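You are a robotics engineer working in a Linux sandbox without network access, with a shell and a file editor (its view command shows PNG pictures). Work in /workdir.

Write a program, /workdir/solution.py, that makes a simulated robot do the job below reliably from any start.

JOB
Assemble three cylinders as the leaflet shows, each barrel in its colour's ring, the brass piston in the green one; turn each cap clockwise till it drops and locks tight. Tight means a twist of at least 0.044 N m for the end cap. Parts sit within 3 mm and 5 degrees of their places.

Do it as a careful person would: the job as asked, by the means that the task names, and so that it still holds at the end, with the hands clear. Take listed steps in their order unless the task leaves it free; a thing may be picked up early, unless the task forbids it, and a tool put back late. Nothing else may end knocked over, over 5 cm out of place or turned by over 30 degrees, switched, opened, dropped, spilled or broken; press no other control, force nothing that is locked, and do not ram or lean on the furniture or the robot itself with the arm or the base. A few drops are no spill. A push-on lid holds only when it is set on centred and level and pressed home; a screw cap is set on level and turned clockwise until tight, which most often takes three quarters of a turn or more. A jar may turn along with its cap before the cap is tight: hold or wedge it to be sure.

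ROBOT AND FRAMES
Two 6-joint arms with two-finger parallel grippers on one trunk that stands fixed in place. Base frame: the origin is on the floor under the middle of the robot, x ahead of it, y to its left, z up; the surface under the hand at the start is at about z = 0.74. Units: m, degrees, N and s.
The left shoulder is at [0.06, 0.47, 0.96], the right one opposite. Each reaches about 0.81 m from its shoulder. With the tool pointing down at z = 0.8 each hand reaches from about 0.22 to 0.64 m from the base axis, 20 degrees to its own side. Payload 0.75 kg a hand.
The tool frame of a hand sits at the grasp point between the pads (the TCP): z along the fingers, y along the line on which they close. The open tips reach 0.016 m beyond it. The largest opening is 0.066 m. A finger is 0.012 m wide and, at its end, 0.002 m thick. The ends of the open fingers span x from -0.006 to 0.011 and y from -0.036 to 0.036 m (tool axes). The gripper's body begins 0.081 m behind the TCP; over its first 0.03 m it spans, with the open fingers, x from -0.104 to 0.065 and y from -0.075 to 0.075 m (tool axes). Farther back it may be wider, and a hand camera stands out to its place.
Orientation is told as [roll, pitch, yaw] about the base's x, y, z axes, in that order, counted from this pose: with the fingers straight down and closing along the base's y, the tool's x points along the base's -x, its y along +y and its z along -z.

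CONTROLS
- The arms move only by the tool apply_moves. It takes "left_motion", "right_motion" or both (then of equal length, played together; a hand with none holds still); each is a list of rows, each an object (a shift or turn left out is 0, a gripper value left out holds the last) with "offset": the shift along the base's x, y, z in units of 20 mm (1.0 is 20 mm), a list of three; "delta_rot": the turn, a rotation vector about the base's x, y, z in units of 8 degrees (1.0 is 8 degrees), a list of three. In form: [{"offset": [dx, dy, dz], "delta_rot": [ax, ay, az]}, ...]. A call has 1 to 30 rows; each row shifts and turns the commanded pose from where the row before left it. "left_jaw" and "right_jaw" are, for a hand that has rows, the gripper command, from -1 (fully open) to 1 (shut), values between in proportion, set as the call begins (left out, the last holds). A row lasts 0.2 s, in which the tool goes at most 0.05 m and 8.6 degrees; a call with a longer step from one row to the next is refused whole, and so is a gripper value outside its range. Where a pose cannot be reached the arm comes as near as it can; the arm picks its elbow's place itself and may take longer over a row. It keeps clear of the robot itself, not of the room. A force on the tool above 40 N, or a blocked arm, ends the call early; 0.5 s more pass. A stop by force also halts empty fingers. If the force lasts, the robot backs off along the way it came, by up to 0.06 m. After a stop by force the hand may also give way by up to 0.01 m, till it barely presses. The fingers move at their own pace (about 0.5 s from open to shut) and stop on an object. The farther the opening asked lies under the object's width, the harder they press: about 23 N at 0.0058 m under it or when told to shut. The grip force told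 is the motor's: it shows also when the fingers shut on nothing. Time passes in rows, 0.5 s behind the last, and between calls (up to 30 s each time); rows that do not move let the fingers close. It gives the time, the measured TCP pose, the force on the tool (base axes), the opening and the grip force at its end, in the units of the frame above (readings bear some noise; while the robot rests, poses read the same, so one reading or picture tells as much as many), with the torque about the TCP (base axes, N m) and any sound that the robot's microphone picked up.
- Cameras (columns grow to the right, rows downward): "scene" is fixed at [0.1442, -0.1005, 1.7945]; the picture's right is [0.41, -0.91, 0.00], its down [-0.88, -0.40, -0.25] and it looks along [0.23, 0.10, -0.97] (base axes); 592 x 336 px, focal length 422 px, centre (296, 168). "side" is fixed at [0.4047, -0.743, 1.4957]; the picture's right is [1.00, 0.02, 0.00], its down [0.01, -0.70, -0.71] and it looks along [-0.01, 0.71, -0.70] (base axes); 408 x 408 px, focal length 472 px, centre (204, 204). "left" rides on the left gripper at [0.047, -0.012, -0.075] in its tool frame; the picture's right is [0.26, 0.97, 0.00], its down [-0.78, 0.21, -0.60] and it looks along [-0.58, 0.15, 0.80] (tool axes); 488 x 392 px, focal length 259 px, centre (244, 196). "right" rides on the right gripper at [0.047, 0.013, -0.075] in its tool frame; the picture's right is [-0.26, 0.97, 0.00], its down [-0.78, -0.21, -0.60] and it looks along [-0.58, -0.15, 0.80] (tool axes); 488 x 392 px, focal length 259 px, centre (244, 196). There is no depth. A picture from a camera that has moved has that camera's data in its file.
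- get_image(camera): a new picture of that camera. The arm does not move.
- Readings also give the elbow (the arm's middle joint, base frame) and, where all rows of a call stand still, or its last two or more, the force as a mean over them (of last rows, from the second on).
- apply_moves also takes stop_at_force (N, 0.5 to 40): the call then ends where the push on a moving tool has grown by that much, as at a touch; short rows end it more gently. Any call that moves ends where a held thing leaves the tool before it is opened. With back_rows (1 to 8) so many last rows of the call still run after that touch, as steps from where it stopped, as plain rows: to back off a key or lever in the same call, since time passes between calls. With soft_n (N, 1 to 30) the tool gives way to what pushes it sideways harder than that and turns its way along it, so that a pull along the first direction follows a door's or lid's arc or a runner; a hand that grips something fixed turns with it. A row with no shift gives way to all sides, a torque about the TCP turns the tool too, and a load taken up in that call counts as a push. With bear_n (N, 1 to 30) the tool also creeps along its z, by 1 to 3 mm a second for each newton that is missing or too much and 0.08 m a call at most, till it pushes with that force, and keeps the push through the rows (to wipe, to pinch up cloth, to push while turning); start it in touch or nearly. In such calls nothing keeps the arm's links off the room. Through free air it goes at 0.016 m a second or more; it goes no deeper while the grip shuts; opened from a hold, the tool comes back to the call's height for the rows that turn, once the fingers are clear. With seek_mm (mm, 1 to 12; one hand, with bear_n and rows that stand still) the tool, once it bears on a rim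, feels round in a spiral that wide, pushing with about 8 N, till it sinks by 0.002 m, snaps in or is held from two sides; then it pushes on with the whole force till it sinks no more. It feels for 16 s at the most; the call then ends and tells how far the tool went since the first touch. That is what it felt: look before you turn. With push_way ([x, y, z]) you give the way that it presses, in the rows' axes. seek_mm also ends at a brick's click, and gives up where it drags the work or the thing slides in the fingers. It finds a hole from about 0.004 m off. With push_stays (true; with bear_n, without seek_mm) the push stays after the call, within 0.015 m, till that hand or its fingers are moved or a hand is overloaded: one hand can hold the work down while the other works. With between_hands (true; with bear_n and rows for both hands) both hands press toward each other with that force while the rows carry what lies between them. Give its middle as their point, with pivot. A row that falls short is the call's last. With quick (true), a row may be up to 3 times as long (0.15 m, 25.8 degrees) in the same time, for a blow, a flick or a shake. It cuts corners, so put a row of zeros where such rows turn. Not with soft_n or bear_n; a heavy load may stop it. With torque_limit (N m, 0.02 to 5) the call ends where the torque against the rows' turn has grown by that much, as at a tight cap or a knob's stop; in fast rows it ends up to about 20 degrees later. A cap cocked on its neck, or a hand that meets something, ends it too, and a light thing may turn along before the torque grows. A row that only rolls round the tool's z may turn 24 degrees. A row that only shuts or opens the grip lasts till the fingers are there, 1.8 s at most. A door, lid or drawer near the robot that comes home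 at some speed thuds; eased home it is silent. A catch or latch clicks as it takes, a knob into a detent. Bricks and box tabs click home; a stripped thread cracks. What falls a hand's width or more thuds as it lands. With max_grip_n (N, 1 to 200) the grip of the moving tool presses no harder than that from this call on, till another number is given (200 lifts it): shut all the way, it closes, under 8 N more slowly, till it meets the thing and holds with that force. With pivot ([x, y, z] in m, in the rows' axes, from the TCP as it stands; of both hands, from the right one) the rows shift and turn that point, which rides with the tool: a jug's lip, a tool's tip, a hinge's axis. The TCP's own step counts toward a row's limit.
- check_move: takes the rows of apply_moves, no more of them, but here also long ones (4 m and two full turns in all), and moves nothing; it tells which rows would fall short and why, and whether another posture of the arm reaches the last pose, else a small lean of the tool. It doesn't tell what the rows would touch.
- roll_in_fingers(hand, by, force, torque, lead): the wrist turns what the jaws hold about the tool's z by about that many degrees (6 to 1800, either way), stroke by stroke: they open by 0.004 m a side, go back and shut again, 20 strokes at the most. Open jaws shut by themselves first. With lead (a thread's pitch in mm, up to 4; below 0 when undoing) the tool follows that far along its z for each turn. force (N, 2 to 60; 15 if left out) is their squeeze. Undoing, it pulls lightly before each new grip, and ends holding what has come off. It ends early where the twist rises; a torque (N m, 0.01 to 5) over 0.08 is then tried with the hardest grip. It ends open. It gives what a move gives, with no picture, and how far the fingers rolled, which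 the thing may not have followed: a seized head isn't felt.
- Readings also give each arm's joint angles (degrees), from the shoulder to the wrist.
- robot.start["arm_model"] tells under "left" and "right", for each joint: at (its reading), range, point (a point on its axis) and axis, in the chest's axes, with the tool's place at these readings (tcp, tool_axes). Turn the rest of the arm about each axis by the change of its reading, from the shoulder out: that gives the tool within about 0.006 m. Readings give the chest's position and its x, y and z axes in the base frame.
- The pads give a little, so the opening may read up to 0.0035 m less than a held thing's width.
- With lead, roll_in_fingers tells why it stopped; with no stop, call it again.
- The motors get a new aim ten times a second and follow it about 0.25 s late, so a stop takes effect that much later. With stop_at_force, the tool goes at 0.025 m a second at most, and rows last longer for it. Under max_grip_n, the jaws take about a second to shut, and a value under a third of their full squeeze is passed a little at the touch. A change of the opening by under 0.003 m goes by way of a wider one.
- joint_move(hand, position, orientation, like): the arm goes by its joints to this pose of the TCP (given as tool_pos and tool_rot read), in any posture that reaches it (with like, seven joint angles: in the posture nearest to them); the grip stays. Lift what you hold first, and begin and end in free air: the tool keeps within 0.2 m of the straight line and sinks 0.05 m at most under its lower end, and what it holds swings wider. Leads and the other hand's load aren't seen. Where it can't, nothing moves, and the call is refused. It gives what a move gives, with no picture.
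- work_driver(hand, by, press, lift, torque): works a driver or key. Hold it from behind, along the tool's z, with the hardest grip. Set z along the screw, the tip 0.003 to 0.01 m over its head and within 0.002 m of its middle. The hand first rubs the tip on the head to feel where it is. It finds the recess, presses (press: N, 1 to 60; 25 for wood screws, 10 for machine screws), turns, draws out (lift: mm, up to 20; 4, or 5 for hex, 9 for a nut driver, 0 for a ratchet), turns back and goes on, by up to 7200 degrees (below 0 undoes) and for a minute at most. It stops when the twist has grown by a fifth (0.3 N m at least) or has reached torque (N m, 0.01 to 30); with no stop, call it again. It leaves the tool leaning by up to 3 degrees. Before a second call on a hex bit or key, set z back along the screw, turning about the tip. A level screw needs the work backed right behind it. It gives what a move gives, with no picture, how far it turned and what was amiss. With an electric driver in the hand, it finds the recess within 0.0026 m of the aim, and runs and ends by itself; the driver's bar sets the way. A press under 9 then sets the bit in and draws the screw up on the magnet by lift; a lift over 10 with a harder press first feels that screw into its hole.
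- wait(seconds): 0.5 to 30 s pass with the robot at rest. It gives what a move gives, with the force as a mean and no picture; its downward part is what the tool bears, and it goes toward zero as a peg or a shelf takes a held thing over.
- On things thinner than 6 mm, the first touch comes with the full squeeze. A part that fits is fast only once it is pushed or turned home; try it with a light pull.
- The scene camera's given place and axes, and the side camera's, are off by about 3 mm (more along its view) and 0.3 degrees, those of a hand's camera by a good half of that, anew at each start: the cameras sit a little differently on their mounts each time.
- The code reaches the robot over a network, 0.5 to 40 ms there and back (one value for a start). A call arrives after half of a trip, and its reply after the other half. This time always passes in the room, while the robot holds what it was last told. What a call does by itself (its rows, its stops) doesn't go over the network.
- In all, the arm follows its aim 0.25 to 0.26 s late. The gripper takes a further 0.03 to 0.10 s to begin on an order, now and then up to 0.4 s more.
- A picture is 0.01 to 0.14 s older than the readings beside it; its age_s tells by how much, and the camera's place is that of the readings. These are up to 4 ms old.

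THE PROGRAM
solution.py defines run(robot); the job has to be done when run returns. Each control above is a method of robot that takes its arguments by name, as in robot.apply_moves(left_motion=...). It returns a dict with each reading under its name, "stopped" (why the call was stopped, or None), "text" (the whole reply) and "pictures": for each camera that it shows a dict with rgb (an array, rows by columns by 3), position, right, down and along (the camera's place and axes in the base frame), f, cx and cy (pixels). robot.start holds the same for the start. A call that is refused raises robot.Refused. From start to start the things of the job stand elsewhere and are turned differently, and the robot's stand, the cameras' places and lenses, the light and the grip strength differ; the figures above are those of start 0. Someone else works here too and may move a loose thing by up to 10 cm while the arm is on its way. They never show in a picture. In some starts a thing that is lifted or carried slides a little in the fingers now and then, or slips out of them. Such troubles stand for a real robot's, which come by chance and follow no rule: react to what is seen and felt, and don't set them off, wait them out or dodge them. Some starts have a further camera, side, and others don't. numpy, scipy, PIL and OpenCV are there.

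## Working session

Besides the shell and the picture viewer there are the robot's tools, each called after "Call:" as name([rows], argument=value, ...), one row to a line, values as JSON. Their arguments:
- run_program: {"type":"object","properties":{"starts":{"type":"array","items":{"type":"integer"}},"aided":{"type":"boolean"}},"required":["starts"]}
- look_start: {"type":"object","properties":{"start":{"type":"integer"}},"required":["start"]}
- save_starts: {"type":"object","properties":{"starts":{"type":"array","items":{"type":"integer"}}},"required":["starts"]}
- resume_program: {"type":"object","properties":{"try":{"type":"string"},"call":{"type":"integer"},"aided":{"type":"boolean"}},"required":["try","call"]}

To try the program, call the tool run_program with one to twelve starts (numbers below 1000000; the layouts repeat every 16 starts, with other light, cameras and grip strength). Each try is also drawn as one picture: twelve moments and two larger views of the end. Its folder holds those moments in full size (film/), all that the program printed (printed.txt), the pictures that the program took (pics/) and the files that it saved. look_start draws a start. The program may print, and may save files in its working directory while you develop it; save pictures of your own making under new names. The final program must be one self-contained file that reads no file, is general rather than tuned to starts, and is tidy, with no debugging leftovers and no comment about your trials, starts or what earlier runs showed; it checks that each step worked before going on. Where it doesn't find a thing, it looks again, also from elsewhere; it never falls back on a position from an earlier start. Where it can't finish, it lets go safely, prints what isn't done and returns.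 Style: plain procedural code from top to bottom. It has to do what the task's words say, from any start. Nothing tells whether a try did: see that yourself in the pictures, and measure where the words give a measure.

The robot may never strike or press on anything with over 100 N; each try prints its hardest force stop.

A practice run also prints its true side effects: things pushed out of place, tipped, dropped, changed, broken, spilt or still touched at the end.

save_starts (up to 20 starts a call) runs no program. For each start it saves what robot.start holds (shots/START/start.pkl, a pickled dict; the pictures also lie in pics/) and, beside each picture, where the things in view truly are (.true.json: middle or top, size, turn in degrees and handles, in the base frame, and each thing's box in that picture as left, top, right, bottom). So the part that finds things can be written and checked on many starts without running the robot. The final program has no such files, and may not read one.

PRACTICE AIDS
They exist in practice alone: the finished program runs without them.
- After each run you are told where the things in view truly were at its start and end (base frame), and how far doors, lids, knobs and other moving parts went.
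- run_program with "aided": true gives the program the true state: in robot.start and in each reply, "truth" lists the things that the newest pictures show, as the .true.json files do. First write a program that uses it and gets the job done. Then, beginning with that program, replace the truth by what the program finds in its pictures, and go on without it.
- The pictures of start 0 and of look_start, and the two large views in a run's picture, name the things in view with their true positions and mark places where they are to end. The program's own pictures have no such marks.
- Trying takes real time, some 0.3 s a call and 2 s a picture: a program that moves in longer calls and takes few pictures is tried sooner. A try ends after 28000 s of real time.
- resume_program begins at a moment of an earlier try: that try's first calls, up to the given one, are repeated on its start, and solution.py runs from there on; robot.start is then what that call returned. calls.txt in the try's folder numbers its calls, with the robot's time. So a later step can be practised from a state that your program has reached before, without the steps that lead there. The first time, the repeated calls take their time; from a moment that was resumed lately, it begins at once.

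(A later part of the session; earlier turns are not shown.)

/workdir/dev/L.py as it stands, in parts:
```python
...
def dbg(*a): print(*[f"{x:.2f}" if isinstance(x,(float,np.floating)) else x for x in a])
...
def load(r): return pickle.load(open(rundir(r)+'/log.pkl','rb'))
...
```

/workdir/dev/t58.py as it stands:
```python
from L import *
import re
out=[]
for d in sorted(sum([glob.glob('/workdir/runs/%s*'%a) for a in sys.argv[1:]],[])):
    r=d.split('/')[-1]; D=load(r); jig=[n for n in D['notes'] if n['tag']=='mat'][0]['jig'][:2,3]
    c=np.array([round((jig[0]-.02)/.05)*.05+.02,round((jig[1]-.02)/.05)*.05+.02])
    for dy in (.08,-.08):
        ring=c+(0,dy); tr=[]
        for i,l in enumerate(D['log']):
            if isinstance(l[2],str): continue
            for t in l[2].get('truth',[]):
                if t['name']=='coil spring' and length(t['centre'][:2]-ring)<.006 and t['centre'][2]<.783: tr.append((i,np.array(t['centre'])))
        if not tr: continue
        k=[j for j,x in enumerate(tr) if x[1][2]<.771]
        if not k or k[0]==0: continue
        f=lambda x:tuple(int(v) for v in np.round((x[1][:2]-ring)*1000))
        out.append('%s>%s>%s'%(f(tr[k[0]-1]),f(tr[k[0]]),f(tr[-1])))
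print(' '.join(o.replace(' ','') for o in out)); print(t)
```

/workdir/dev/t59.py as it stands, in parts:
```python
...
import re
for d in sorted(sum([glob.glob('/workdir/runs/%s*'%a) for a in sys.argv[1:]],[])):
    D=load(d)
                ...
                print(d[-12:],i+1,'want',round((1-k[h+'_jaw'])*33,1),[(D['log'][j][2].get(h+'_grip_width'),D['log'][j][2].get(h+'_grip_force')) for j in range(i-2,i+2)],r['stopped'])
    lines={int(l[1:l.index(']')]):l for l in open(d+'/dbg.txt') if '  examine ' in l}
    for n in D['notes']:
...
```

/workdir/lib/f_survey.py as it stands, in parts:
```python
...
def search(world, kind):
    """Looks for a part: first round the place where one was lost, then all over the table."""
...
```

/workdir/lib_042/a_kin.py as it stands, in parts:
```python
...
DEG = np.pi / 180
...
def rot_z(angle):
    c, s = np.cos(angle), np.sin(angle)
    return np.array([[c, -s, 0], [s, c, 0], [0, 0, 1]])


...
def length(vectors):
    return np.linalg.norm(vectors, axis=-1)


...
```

View /workdir/dev/ins.png

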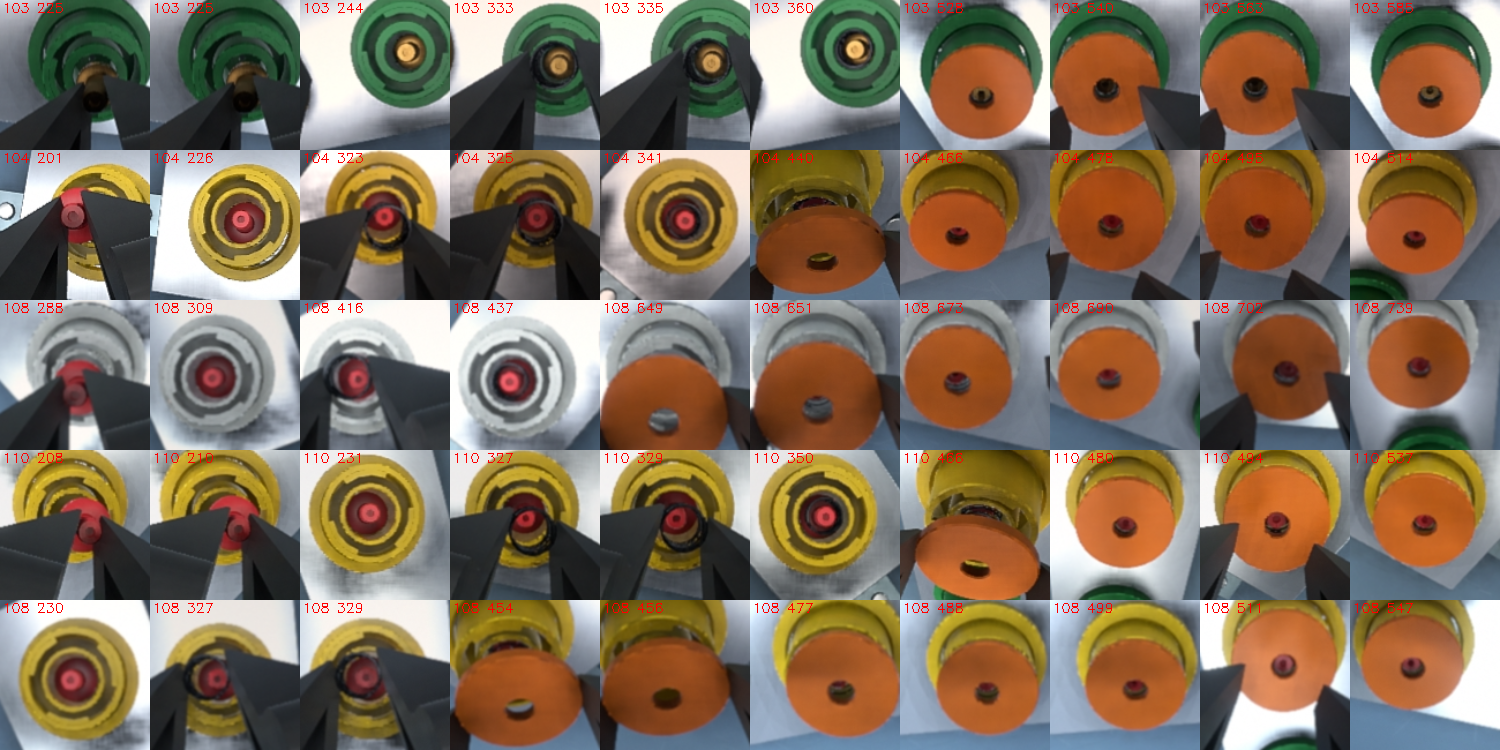

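```bash
cd /workdir/dev && python3 t58.py 037; python3 t58.py 040; python3 t58.py 041; cat L.py | head -40; cat devwrap.py | head -90
```

```text
(0,0)>(0,0)>(1,-1) (0,0)>(-1,-1)>(0,1) (0,0)>(1,1)>(0,0) (1,0)>(0,-1)>(0,0) (0,1)>(-1,2)>(2,0) (-1,0)>(-2,-1)>(0,2) (-1,-4)>(0,0)>(0,-1) (0,0)>(0,1)>(1,0) (0,2)>(0,2)>(1,-1) (-2,-1)>(0,1)>(0,-2) (-1,-1)>(-1,-1)>(-2,0) (-2,1)>(-3,0)>(2,1) (-2,0)>(-3,1)>(2,0) (-1,-1)>(0,0)>(2,2) (0,0)>(0,0)>(-1,0) (1,2)>(1,1)>(0,-1) (0,-1)>(0,-1)>(-2,0) (1,-2)>(-2,0)>(1,1) (-1,-1)>(-2,0)>(1,2) (-2,-2)>(0,1)>(1,1) (0,-1)>(1,-1)>(1,-1) (-2,-2)>(-2,-2)>(-2,-1)
{'name': 'black plug', 'centre': [0.555, -0.401, 0.746], 'size': [0.013, 0.013, 0.059], 'yaw': -90.0, 'tilt': 90, 'foot_top_z': [0.74, 0.753]}
(-1,-1)>(0,-1)>(0,1) (-1,-1)>(1,0)>(-1,-2) (0,-1)>(1,0)>(-1,-1) (-1,0)>(-1,-1)>(-1,0) (-1,1)>(0,0)>(2,0) (2,1)>(0,-1)>(0,0) (-2,-1)>(-1,0)>(-2,0) (-1,-2)>(-1,-2)>(0,2) (0,0)>(1,1)>(2,0) (2,0)>(0,-2)>(-1,-2) (0,1)>(0,0)>(-1,0) (0,0)>(0,-1)>(0,0) (1,-1)>(0,2)>(-1,-2) (0,0)>(0,-1)>(-2,-1) (0,-2)>(1,-2)>(1,0) (0,-1)>(-1,-1)>(-1,1) (0,-1)>(-1,1)>(1,-1) (1,0)>(1,-1)>(-2,0) (-1,1)>(-1,-1)>(-1,1) (-1,-1)>(-2,-1)>(0,1) (-1,0)>(0,0)>(-2,0) (0,-1)>(0,-1)>(-2,0) (-1,-2)>(0,-1)>(-2,1) (0,0)>(0,-1)>(-1,2)
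{'name': 'brown carton right wall', 'centre': [0.345, 0.6, 0.744], 'moves': 'turns', 'axis': [-1.0, 0.0, 0.0], 'pivot': [0.345, 0.675, 0.743], 'now': 2.0, 'shut_open': [90.0, 0.0]}
(2,-2)>(0,1)>(1,0) (1,1)>(0,0)>(0,-1) (0,1)>(0,2)>(0,0) (0,0)>(-1,-2)>(-1,1) (-1,-2)>(-1,-1)>(0,1) (2,1)>(0,0)>(0,0) (0,1)>(0,1)>(-2,0) (0,0)>(-1,2)>(1,0) (-2,-1)>(-1,1)>(1,0) (1,0)>(1,0)>(1,1) (0,-1)>(-1,-1)>(-1,2) (1,0)>(1,-1)>(-2,-1) (-1,1)>(0,-1)>(-1,0) (1,-1)>(-1,-2)>(1,0) (0,0)>(0,1)>(0,0) (-1,-1)>(-1,-1)>(1,1) (-1,-1)>(1,0)>(0,-1) (1,2)>(-1,-1)>(-1,0) (-2,-1)>(1,0)>(2,0) (0,0)>(0,0)>(0,1) (-1,-2)>(0,-2)>(-1,-1) (-2,0)>(-1,0)>(1,1) (-1,-1)>(-1,0)>(0,1)
{'name': 'brown carton back top flap', 'centre': [0.431, 0.635, 0.751], 'handles': [[0.461, 0.635, 0.751]], 'moves': 'turns', 'axis': [0.0, 1.0, 0.0], 'pivot': [0.393, 0.635, 0.751], 'now': 0.0, 'shut_open': [90.0, 0.0]}
import glob,pickle,sys,os
exec(''.join(open(f).read() for f in sorted(glob.glob('/workdir/lib/*.py'))))
np.set_printoptions(precision=2,suppress=True,linewidth=220)
U=np.repeat([MM,DEG],3)
def dbg(*a): print(*[f"{x:.2f}" if isinstance(x,(float,np.floating)) else x for x in a])
def note(*a,**k): pass
def slim(v): return None
def rundir(r): return r if os.path.isdir(r) else glob.glob(f'/workdir/runs/{r}')[0]
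def load(r): return pickle.load(open(rundir(r)+'/log.pkl','rb'))
_PF={}
def picfile(r,call):
    if r not in _PF:
        F=sorted((f for f in glob.glob(rundir(r)+'/pics/*.png') if '/000_' not in f),key=lambda f:int(os.path.basename(f).split('_')[0]))
        _PF[r]=dict(zip([i+1 for i,l in enumerate(load(r)['log']) if l[0]=='get_image'][::-1],F[::-1]))
    return _PF[r][call]
def rgb(r,call): return cv2.imread(picfile(r,call))[:,:,::-1].copy()
def mask_fingers(view,opening):
    for side, corners in itertools.product((-1, 1), (FINGER_CORNERS, KNUCKLE_CORNERS)):
        pixels = project(view, carry(view['tool'], on_finger(corners, side, opening) * MM))
        hull = cv2.convexHull(np.round(pixels).astype(np.int32))
        cv2.fillConvexPoly(view["clear"], hull, 0); cv2.polylines(view["clear"], [hull], True, 0, 7)
def noteview(r,n):
    s=n['view']; im=rgb(r,s.get('call',n['call'])); v=make_view(dict(rgb=im,f=s['f'],cx=s['middle'][0]+.5,cy=s['middle'][1]+.5),s['camera']); v.update(s,rgb=im)
    if 'tool' in s: mask_fingers(v,s.get('opening',n.get('opening'))); balance_colours(v)
    return v
def trace(D,h):
    out=[];P=None
    for i,(n,k,r) in enumerate(D['log']):
        if isinstance(r,str): continue
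        if n=='joint_move' and k['hand']==h: P=frame(k['position'],Rotation.from_euler('xyz',k['orientation'],degrees=True).as_matrix()@rot_y(np.pi)); path=[inverse(h,P)]
        elif n=='apply_moves' and h+'_motion' in k and P is not None:
            path=[]
            for w in k[h+'_motion']:
                P=nudged(P,np.r_[np.round(np.array(w.get('offset',[0,0,0]))*.02,4),np.round(np.array(w.get('delta_rot',[0,0,0]))*8,2)*DEG]); path.append(inverse(h,P))
        else: continue
        a={'hand':h}; take_readings(a,r); out.append(dict(i=i+1,path=np.array(path),c=path[-1],q=a['q'],r=r,k=k,tau=jacobian(a['q']).T@np.r_[r[h+'_force'],r[h+'_torque']]))
    return out
def crop(v,centre,half,size=300,pts=(),text='',gamma=1):
    u=project(v,np.asarray(centre)); s=size/2/half
    M=np.array([[s,0,size/2-s*u[0]],[0,s,size/2-s*u[1]]])


# ================================================================ development only
import pickle as _pk, time as _time, traceback as _tb
np.set_printoptions(precision=2, suppress=True, linewidth=200)
_LOG = []
_NOTES = []
_TRUTH = {}
_OUT = []


def dbg(*a):
    _OUT.append(f"[{len(_LOG)}] " + " ".join(f"{x:.2f}" if isinstance(x, (float, np.floating)) else str(x) for x in a))


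def note(tag, **k):
    _NOTES.append(dict(k, tag=tag, call=len(_LOG)))


def slim(view):
    return {k: view[k] for k in ("camera", "tool", "q", "f", "middle", "call", "opening") if k in view}


_NAMES = {"yellow barrel": "wide-bore barrel", "white barrel": "wide-bore barrel", "green barrel": "narrow-bore barrel", "red piston": "large piston",
          "brass piston": "small piston", "spring": "coil spring", "cap": "end cap"}


def _near(pose, kind):
    c = [t for t in _TRUTH["last"] or [] if t["name"] == _NAMES[kind]]
    return min(c, key=lambda t: length(np.array(t["centre"]) - pose[:3, 3])) if c else None


def tru(pose, kind):
    t = _near(pose, kind)
    return "" if t is None else "T<%s %d,%d,%d y%d t%d>" % (kind.split()[-1], *np.round(np.array(t["centre"]) * 1000), t["yaw"], t["tilt"])


def phase_error(pose, kind, offset):
    t = _near(pose, kind)
    return None if t is None else (bearing(pose[:, 0]) / DEG - t["yaw"] - offset + 60) % 120 - 60


def show_parts(world):
    dbg("PARTS", " | ".join("%s %d,%d %.2f" % (p["kind"], *(p["pose"][:2, 3] * 1000), p["score"]) for p in sorted(world["loose"], key=lambda p: p["kind"])))


class _Proxy:
    def __init__(s, r):
        s._r = r; s.start = r.start; s.Refused = r.Refused
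        s._old = []
        if "REPLAY" in globals():
            import glob, os
            d = "/workdir/runs/" + REPLAY[0]; D = _pk.load(open(d + "/log.pkl", "rb")); s.start = D["start"]; s._old = D["log"][:REPLAY[1]]
            F = sorted((f for f in glob.glob(d + "/pics/*.png") if "/000_" not in f), key=lambda f: int(os.path.basename(f).split("_")[0]))
            for l in D["log"][::-1]:
                if l[0] == "get_image" and not isinstance(l[2], str):
                    for p in l[2]["pictures"].values():
                        if "file" not in p: p["file"] = F.pop()
        _TRUTH["last"] = s.start.get("truth")

    def __getattr__(s, n):
        f = getattr(s._r, n)

        def g(**k):
            try:
                if len(_LOG) < len(s._old):
                    m, _, r = s._old[len(_LOG)]; assert m == n, ("replay differs", len(_LOG), m, n)
                    if isinstance(r, str): raise s.Refused(r)
                    for p in r["pictures"].values(): p["rgb"] = cv2.imread(p["file"])[:, :, ::-1].copy()
                else: r = f(**k)
            except s._r.Refused as e:
                _LOG.append((n, k, str(e))); dbg("REFUSED", n, e); raise
            c = dict(r)
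            c["pictures"] = {a: {x: y for x, y in p.items() if x != "rgb"} for a, p in (r.get("pictures") or {}).items()}
            _LOG.append((n, k, c))
            if r.get("truth"): _TRUTH["last"] = r["truth"]
            if r.get("stopped"): dbg("STOPPED", r["stopped"])
            if r.get("sound"): dbg("SOUND", r["sound"])
            return r
        return g


_run = run


def run(robot):
    t = _time.time()
    try:
        robot = _Proxy(robot); _run(robot)
    except Exception:
```

```bash
cd /workdir/dev && cat > t60.py <<'EOF'
from L import *
import json
tiles=[]
for run,x,y,lo,hi in (('042_start108',.42,.05,335,365),('042_start102',.47,-.16,400,480)):
    p=np.array([x,y,.777])
    for f in sorted(glob.glob(f'/workdir/runs/{run}/pics/*t.json')):
        n=int(f.split('/')[-1][:3])
        c=json.load(open(f)); d=p-c['position']; z=d@c['along']
        u,v=c['cx']+c['f']*(d@c['right'])/z,c['cy']+c['f']*(d@c['down'])/z
        if lo<=n<=hi and .08<z<.16 and abs(u-244)<110 and abs(v-175)<110:
            t=cv2.resize(cv2.getRectSubPix(cv2.imread(f[:-4]+'png'),(120,120),(float(u),float(v))),(360,360),interpolation=cv2.INTER_CUBIC)
            cv2.putText(t,run[-3:]+' %d'%n,(2,14),0,.5,(0,0,255),1); tiles.append(t); print(f,u,v,z,d)
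cv2.imwrite('ins2.png',np.hstack(tiles[:5]))
EOF
python3 t60.py
```

```text
/workdir/runs/042_start108/pics/352_right.json 244.9117139058616 145.90151529338638 0.12046776 [-0.01  0.   -0.12]
/workdir/runs/042_start102/pics/466_right.json 233.22786013854457 152.0647463949333 0.12672026000000003 [-0.01  0.01 -0.13]
/workdir/runs/042_start102/pics/468_right.json 229.5530821918692 154.5548959999299 0.11631771 [-0.01  0.01 -0.12]
```

View /workdir/dev/ins2.png

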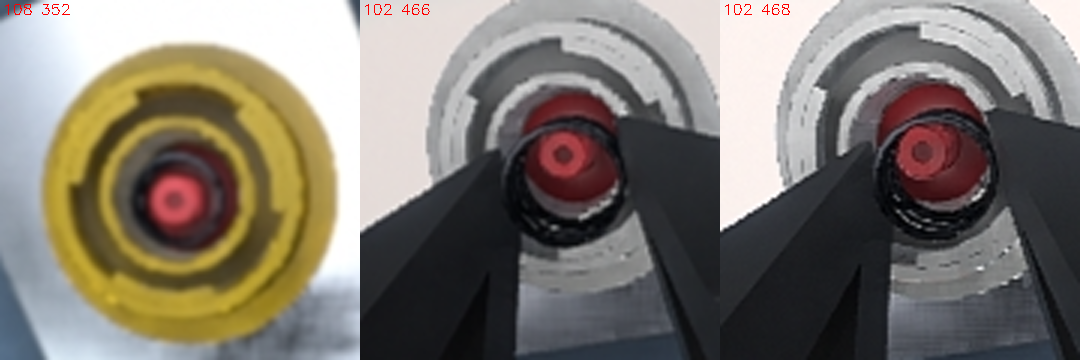

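```bash
cd /workdir/dev && cat > t61.py <<'EOF'
from L import *
import re
rows=[]
for d in sorted(sum([glob.glob('/workdir/runs/%s*'%a) for a in sys.argv[1:]],[])):
    r=d.split('/')[-1]; D=load(r); jig=[n for n in D['notes'] if n['tag']=='mat'][0]['jig'][:2,3]
    c=np.array([round((jig[0]-.02)/.05)*.05+.02,round((jig[1]-.02)/.05)*.05+.02])
    txt=[(int(l[1:l.index(']')]),l) for l in open(d+'/dbg.txt') if l[0]=='[']
    for name,dy in (('yellow',.08),('white',-.08)):
        ring=c+(0,dy); tr=[]
        for i,l in enumerate(D['log']):
            if isinstance(l[2],str): continue
            T=[t for t in l[2].get('truth',[]) if 'centre' in t and length(t['centre'][:2]-ring)<.006]
            s=[t for t in T if t['name']=='coil spring' and t['centre'][2]<.771]; b=[t for t in T if 'barrel' in t['name']]
            if s and b:
                o=(np.array(s[0]['centre'])-b[0]['centre'])@rot_z(b[0]['yaw']*DEG)*1000
                tr.append((i+1,o[0],o[1],s[0]['tilt'],(s[0]['yaw']-b[0]['yaw'])%360))
        if not tr: continue
        tr=np.array(tr)
        a=[n for n,l in txt if 'STEP cap '+name in l][-1]; e=[n for n,l in txt if 'LOCKED '+name in l][0]
        ev=[(n,'low' if ' lower' in l else 'n' if 'NOTE n' in l else 'S' if ' stroke' in l else 'T') for n,l in txt if a<=n<=e and re.search(' lower|NOTE n| stroke| twist',l)]
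        edges=[0,a]+[n for n,_ in ev]+[9999]; names=['','cap']+[x for _,x in ev]
        out=''
        for k in range(len(edges)-1):
            m=tr[(tr[:,0]>=edges[k])&(tr[:,0]<min(edges[k+1],edges[k]+(9999 if k<2 else 6)))]
            out+=' %s'%names[k]+('(%.0f,%.0f|%d)'%(*m[-1,1:3],m[-1,4]) if len(m) else '')
        print(r[-2:],name[0],out.replace('-0','0'),'end(%.0f,%.0f|%d) t%d'%(*tr[-1,1:3],tr[-1,4],tr[-1,3]))
EOF
python3 t61.py 041
```

```text
56 y  (1,1|162) cap(1,1|162) low(0,2|163) S(0,2|163) T(0,1|163) T(0,1|163) end(-0,1|163) t0
56 w  (1,-1|188) cap(1,-1|188) low(0,-1|188) n(0,-1|187) n(0,0|187) S(0,0|187) T(1,-1|188) T(0,0|187) end(0,0|187) t0
57 y  (-2,-1|82) cap(-2,-1|82) low(0,0|81) S(0,0|81) T(-1,-1|81) T(-1,0|81) end(-1,-0|81) t0
57 w  (-1,-1|207) cap(-1,-1|207) low(-1,-1|207) n(0,-2|208) S(0,-2|208) T(1,-1|208) T(1,-1|208) end(1,-1|208) t0
58 y  (0,1|305) cap(0,1|305) low(0,1|305) n(-1,1|305) S(-1,1|305) T(1,1|305) T(0,1|305) end(-0,1|305) t0
58 w  (0,0|348) cap(1,0|348) low(1,0|348) n(1,0|347) S(1,0|347) T(1,0|347) T(0,0|348) end(0,0|348) t0
59 y  (0,1|345) cap(-1,2|342) low(1,-3|342) S(1,-3|342) T(1,-2|342) T(2,-2|342) end(2,-2|342) t0
59 w  (-2,1|265) cap(-2,1|265) low(-1,0|265) n(-1,2|264) S(-1,2|264) T(-2,2|265) T(-1,1|264) end(-1,1|264) t0
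60 y  (1,-1|232) cap(0,-1|232) low(0,-1|232) n(1,-1|232) n(0,-2|232) S(0,-2|232) T(0,-2|232) T(0,-1|232) end(0,-1|232) t0
60 w  (1,-1|2) cap(1,-1|1) low(0,0|2) n(0,0|2) S(0,0|2) T(1,1|2) T(0,1|2) end(0,1|2) t0
61 y  (2,0|51) cap(1,0|52) low(2,1|52) S(2,1|52) T(1,1|51) T(1,1|52) end(1,1|52) t0
61 w  (2,2|329) cap(2,2|329) low(0,2|330) S(0,2|330) T(0,3|330) T(0,2|330) end(0,2|330) t0
62 y  (-1,-1|280) cap(-1,-1|280) low(-1,-2|280) n(-1,-1|280) n(-1,-2|280) S(-1,-2|280) T(-1,-2|280) T(0,-2|280) end(0,-2|280) t0
62 w  (-2,-1|9) cap(-2,-1|9) low(0,1|5) S(0,1|5) T(0,2|6) T(0,1|5) end(-0,1|5) t0
63 y  (0,1|299) cap(0,0|299) low(0,1|299) S(0,1|299) T(1,1|300) T(0,0|300) end(0,0|300) t0
63 w  (1,-1|169) cap(1,-1|169) low(1,-1|168) n(0,0|168) S(0,0|168) T(0,0|169) T(1,-1|168) end(1,-1|168) t0
64 y  (-2,0|148) cap(-2,0|148) low S T(-1,0|147) T(-1,1|148) end(-1,1|148) t0
64 w  (-1,-1|62) cap(-1,-1|62) low(0,-1|62) S(0,-1|62) T(0,-1|62) T(0,-1|62) end(-0,-1|62) t0
65 y  (0,1|195) cap(-1,2|196) low(0,2|195) S T T end(-0,2|195) t0
65 w  (0,0|128) cap(0,0|127) low(0,0|128) S T(0,0|128) T(1,0|128) end(1,-0|128) t0
67 y  (-1,1|313) cap low(-1,1|313) n(-1,1|313) S(-1,1|313) T(-1,0|313) T(-1,0|313) end(-1,0|313) t0
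67 w  (1,1|251) cap(0,1|251) low(0,2|251) n(1,1|251) S(1,1|251) T(0,0|251) T(1,0|251) end(1,0|251) t0
71 y  (0,1|82) cap(0,1|82) low(0,1|82) n(0,1|82) S T(-1,0|82) T(-1,0|82) end(-1,0|82) t0
71 w  (-1,-1|130) cap(-1,1|130) low(1,0|129) S(1,0|129) T(0,0|129) T(1,-1|129) end(1,-1|129) t0
```

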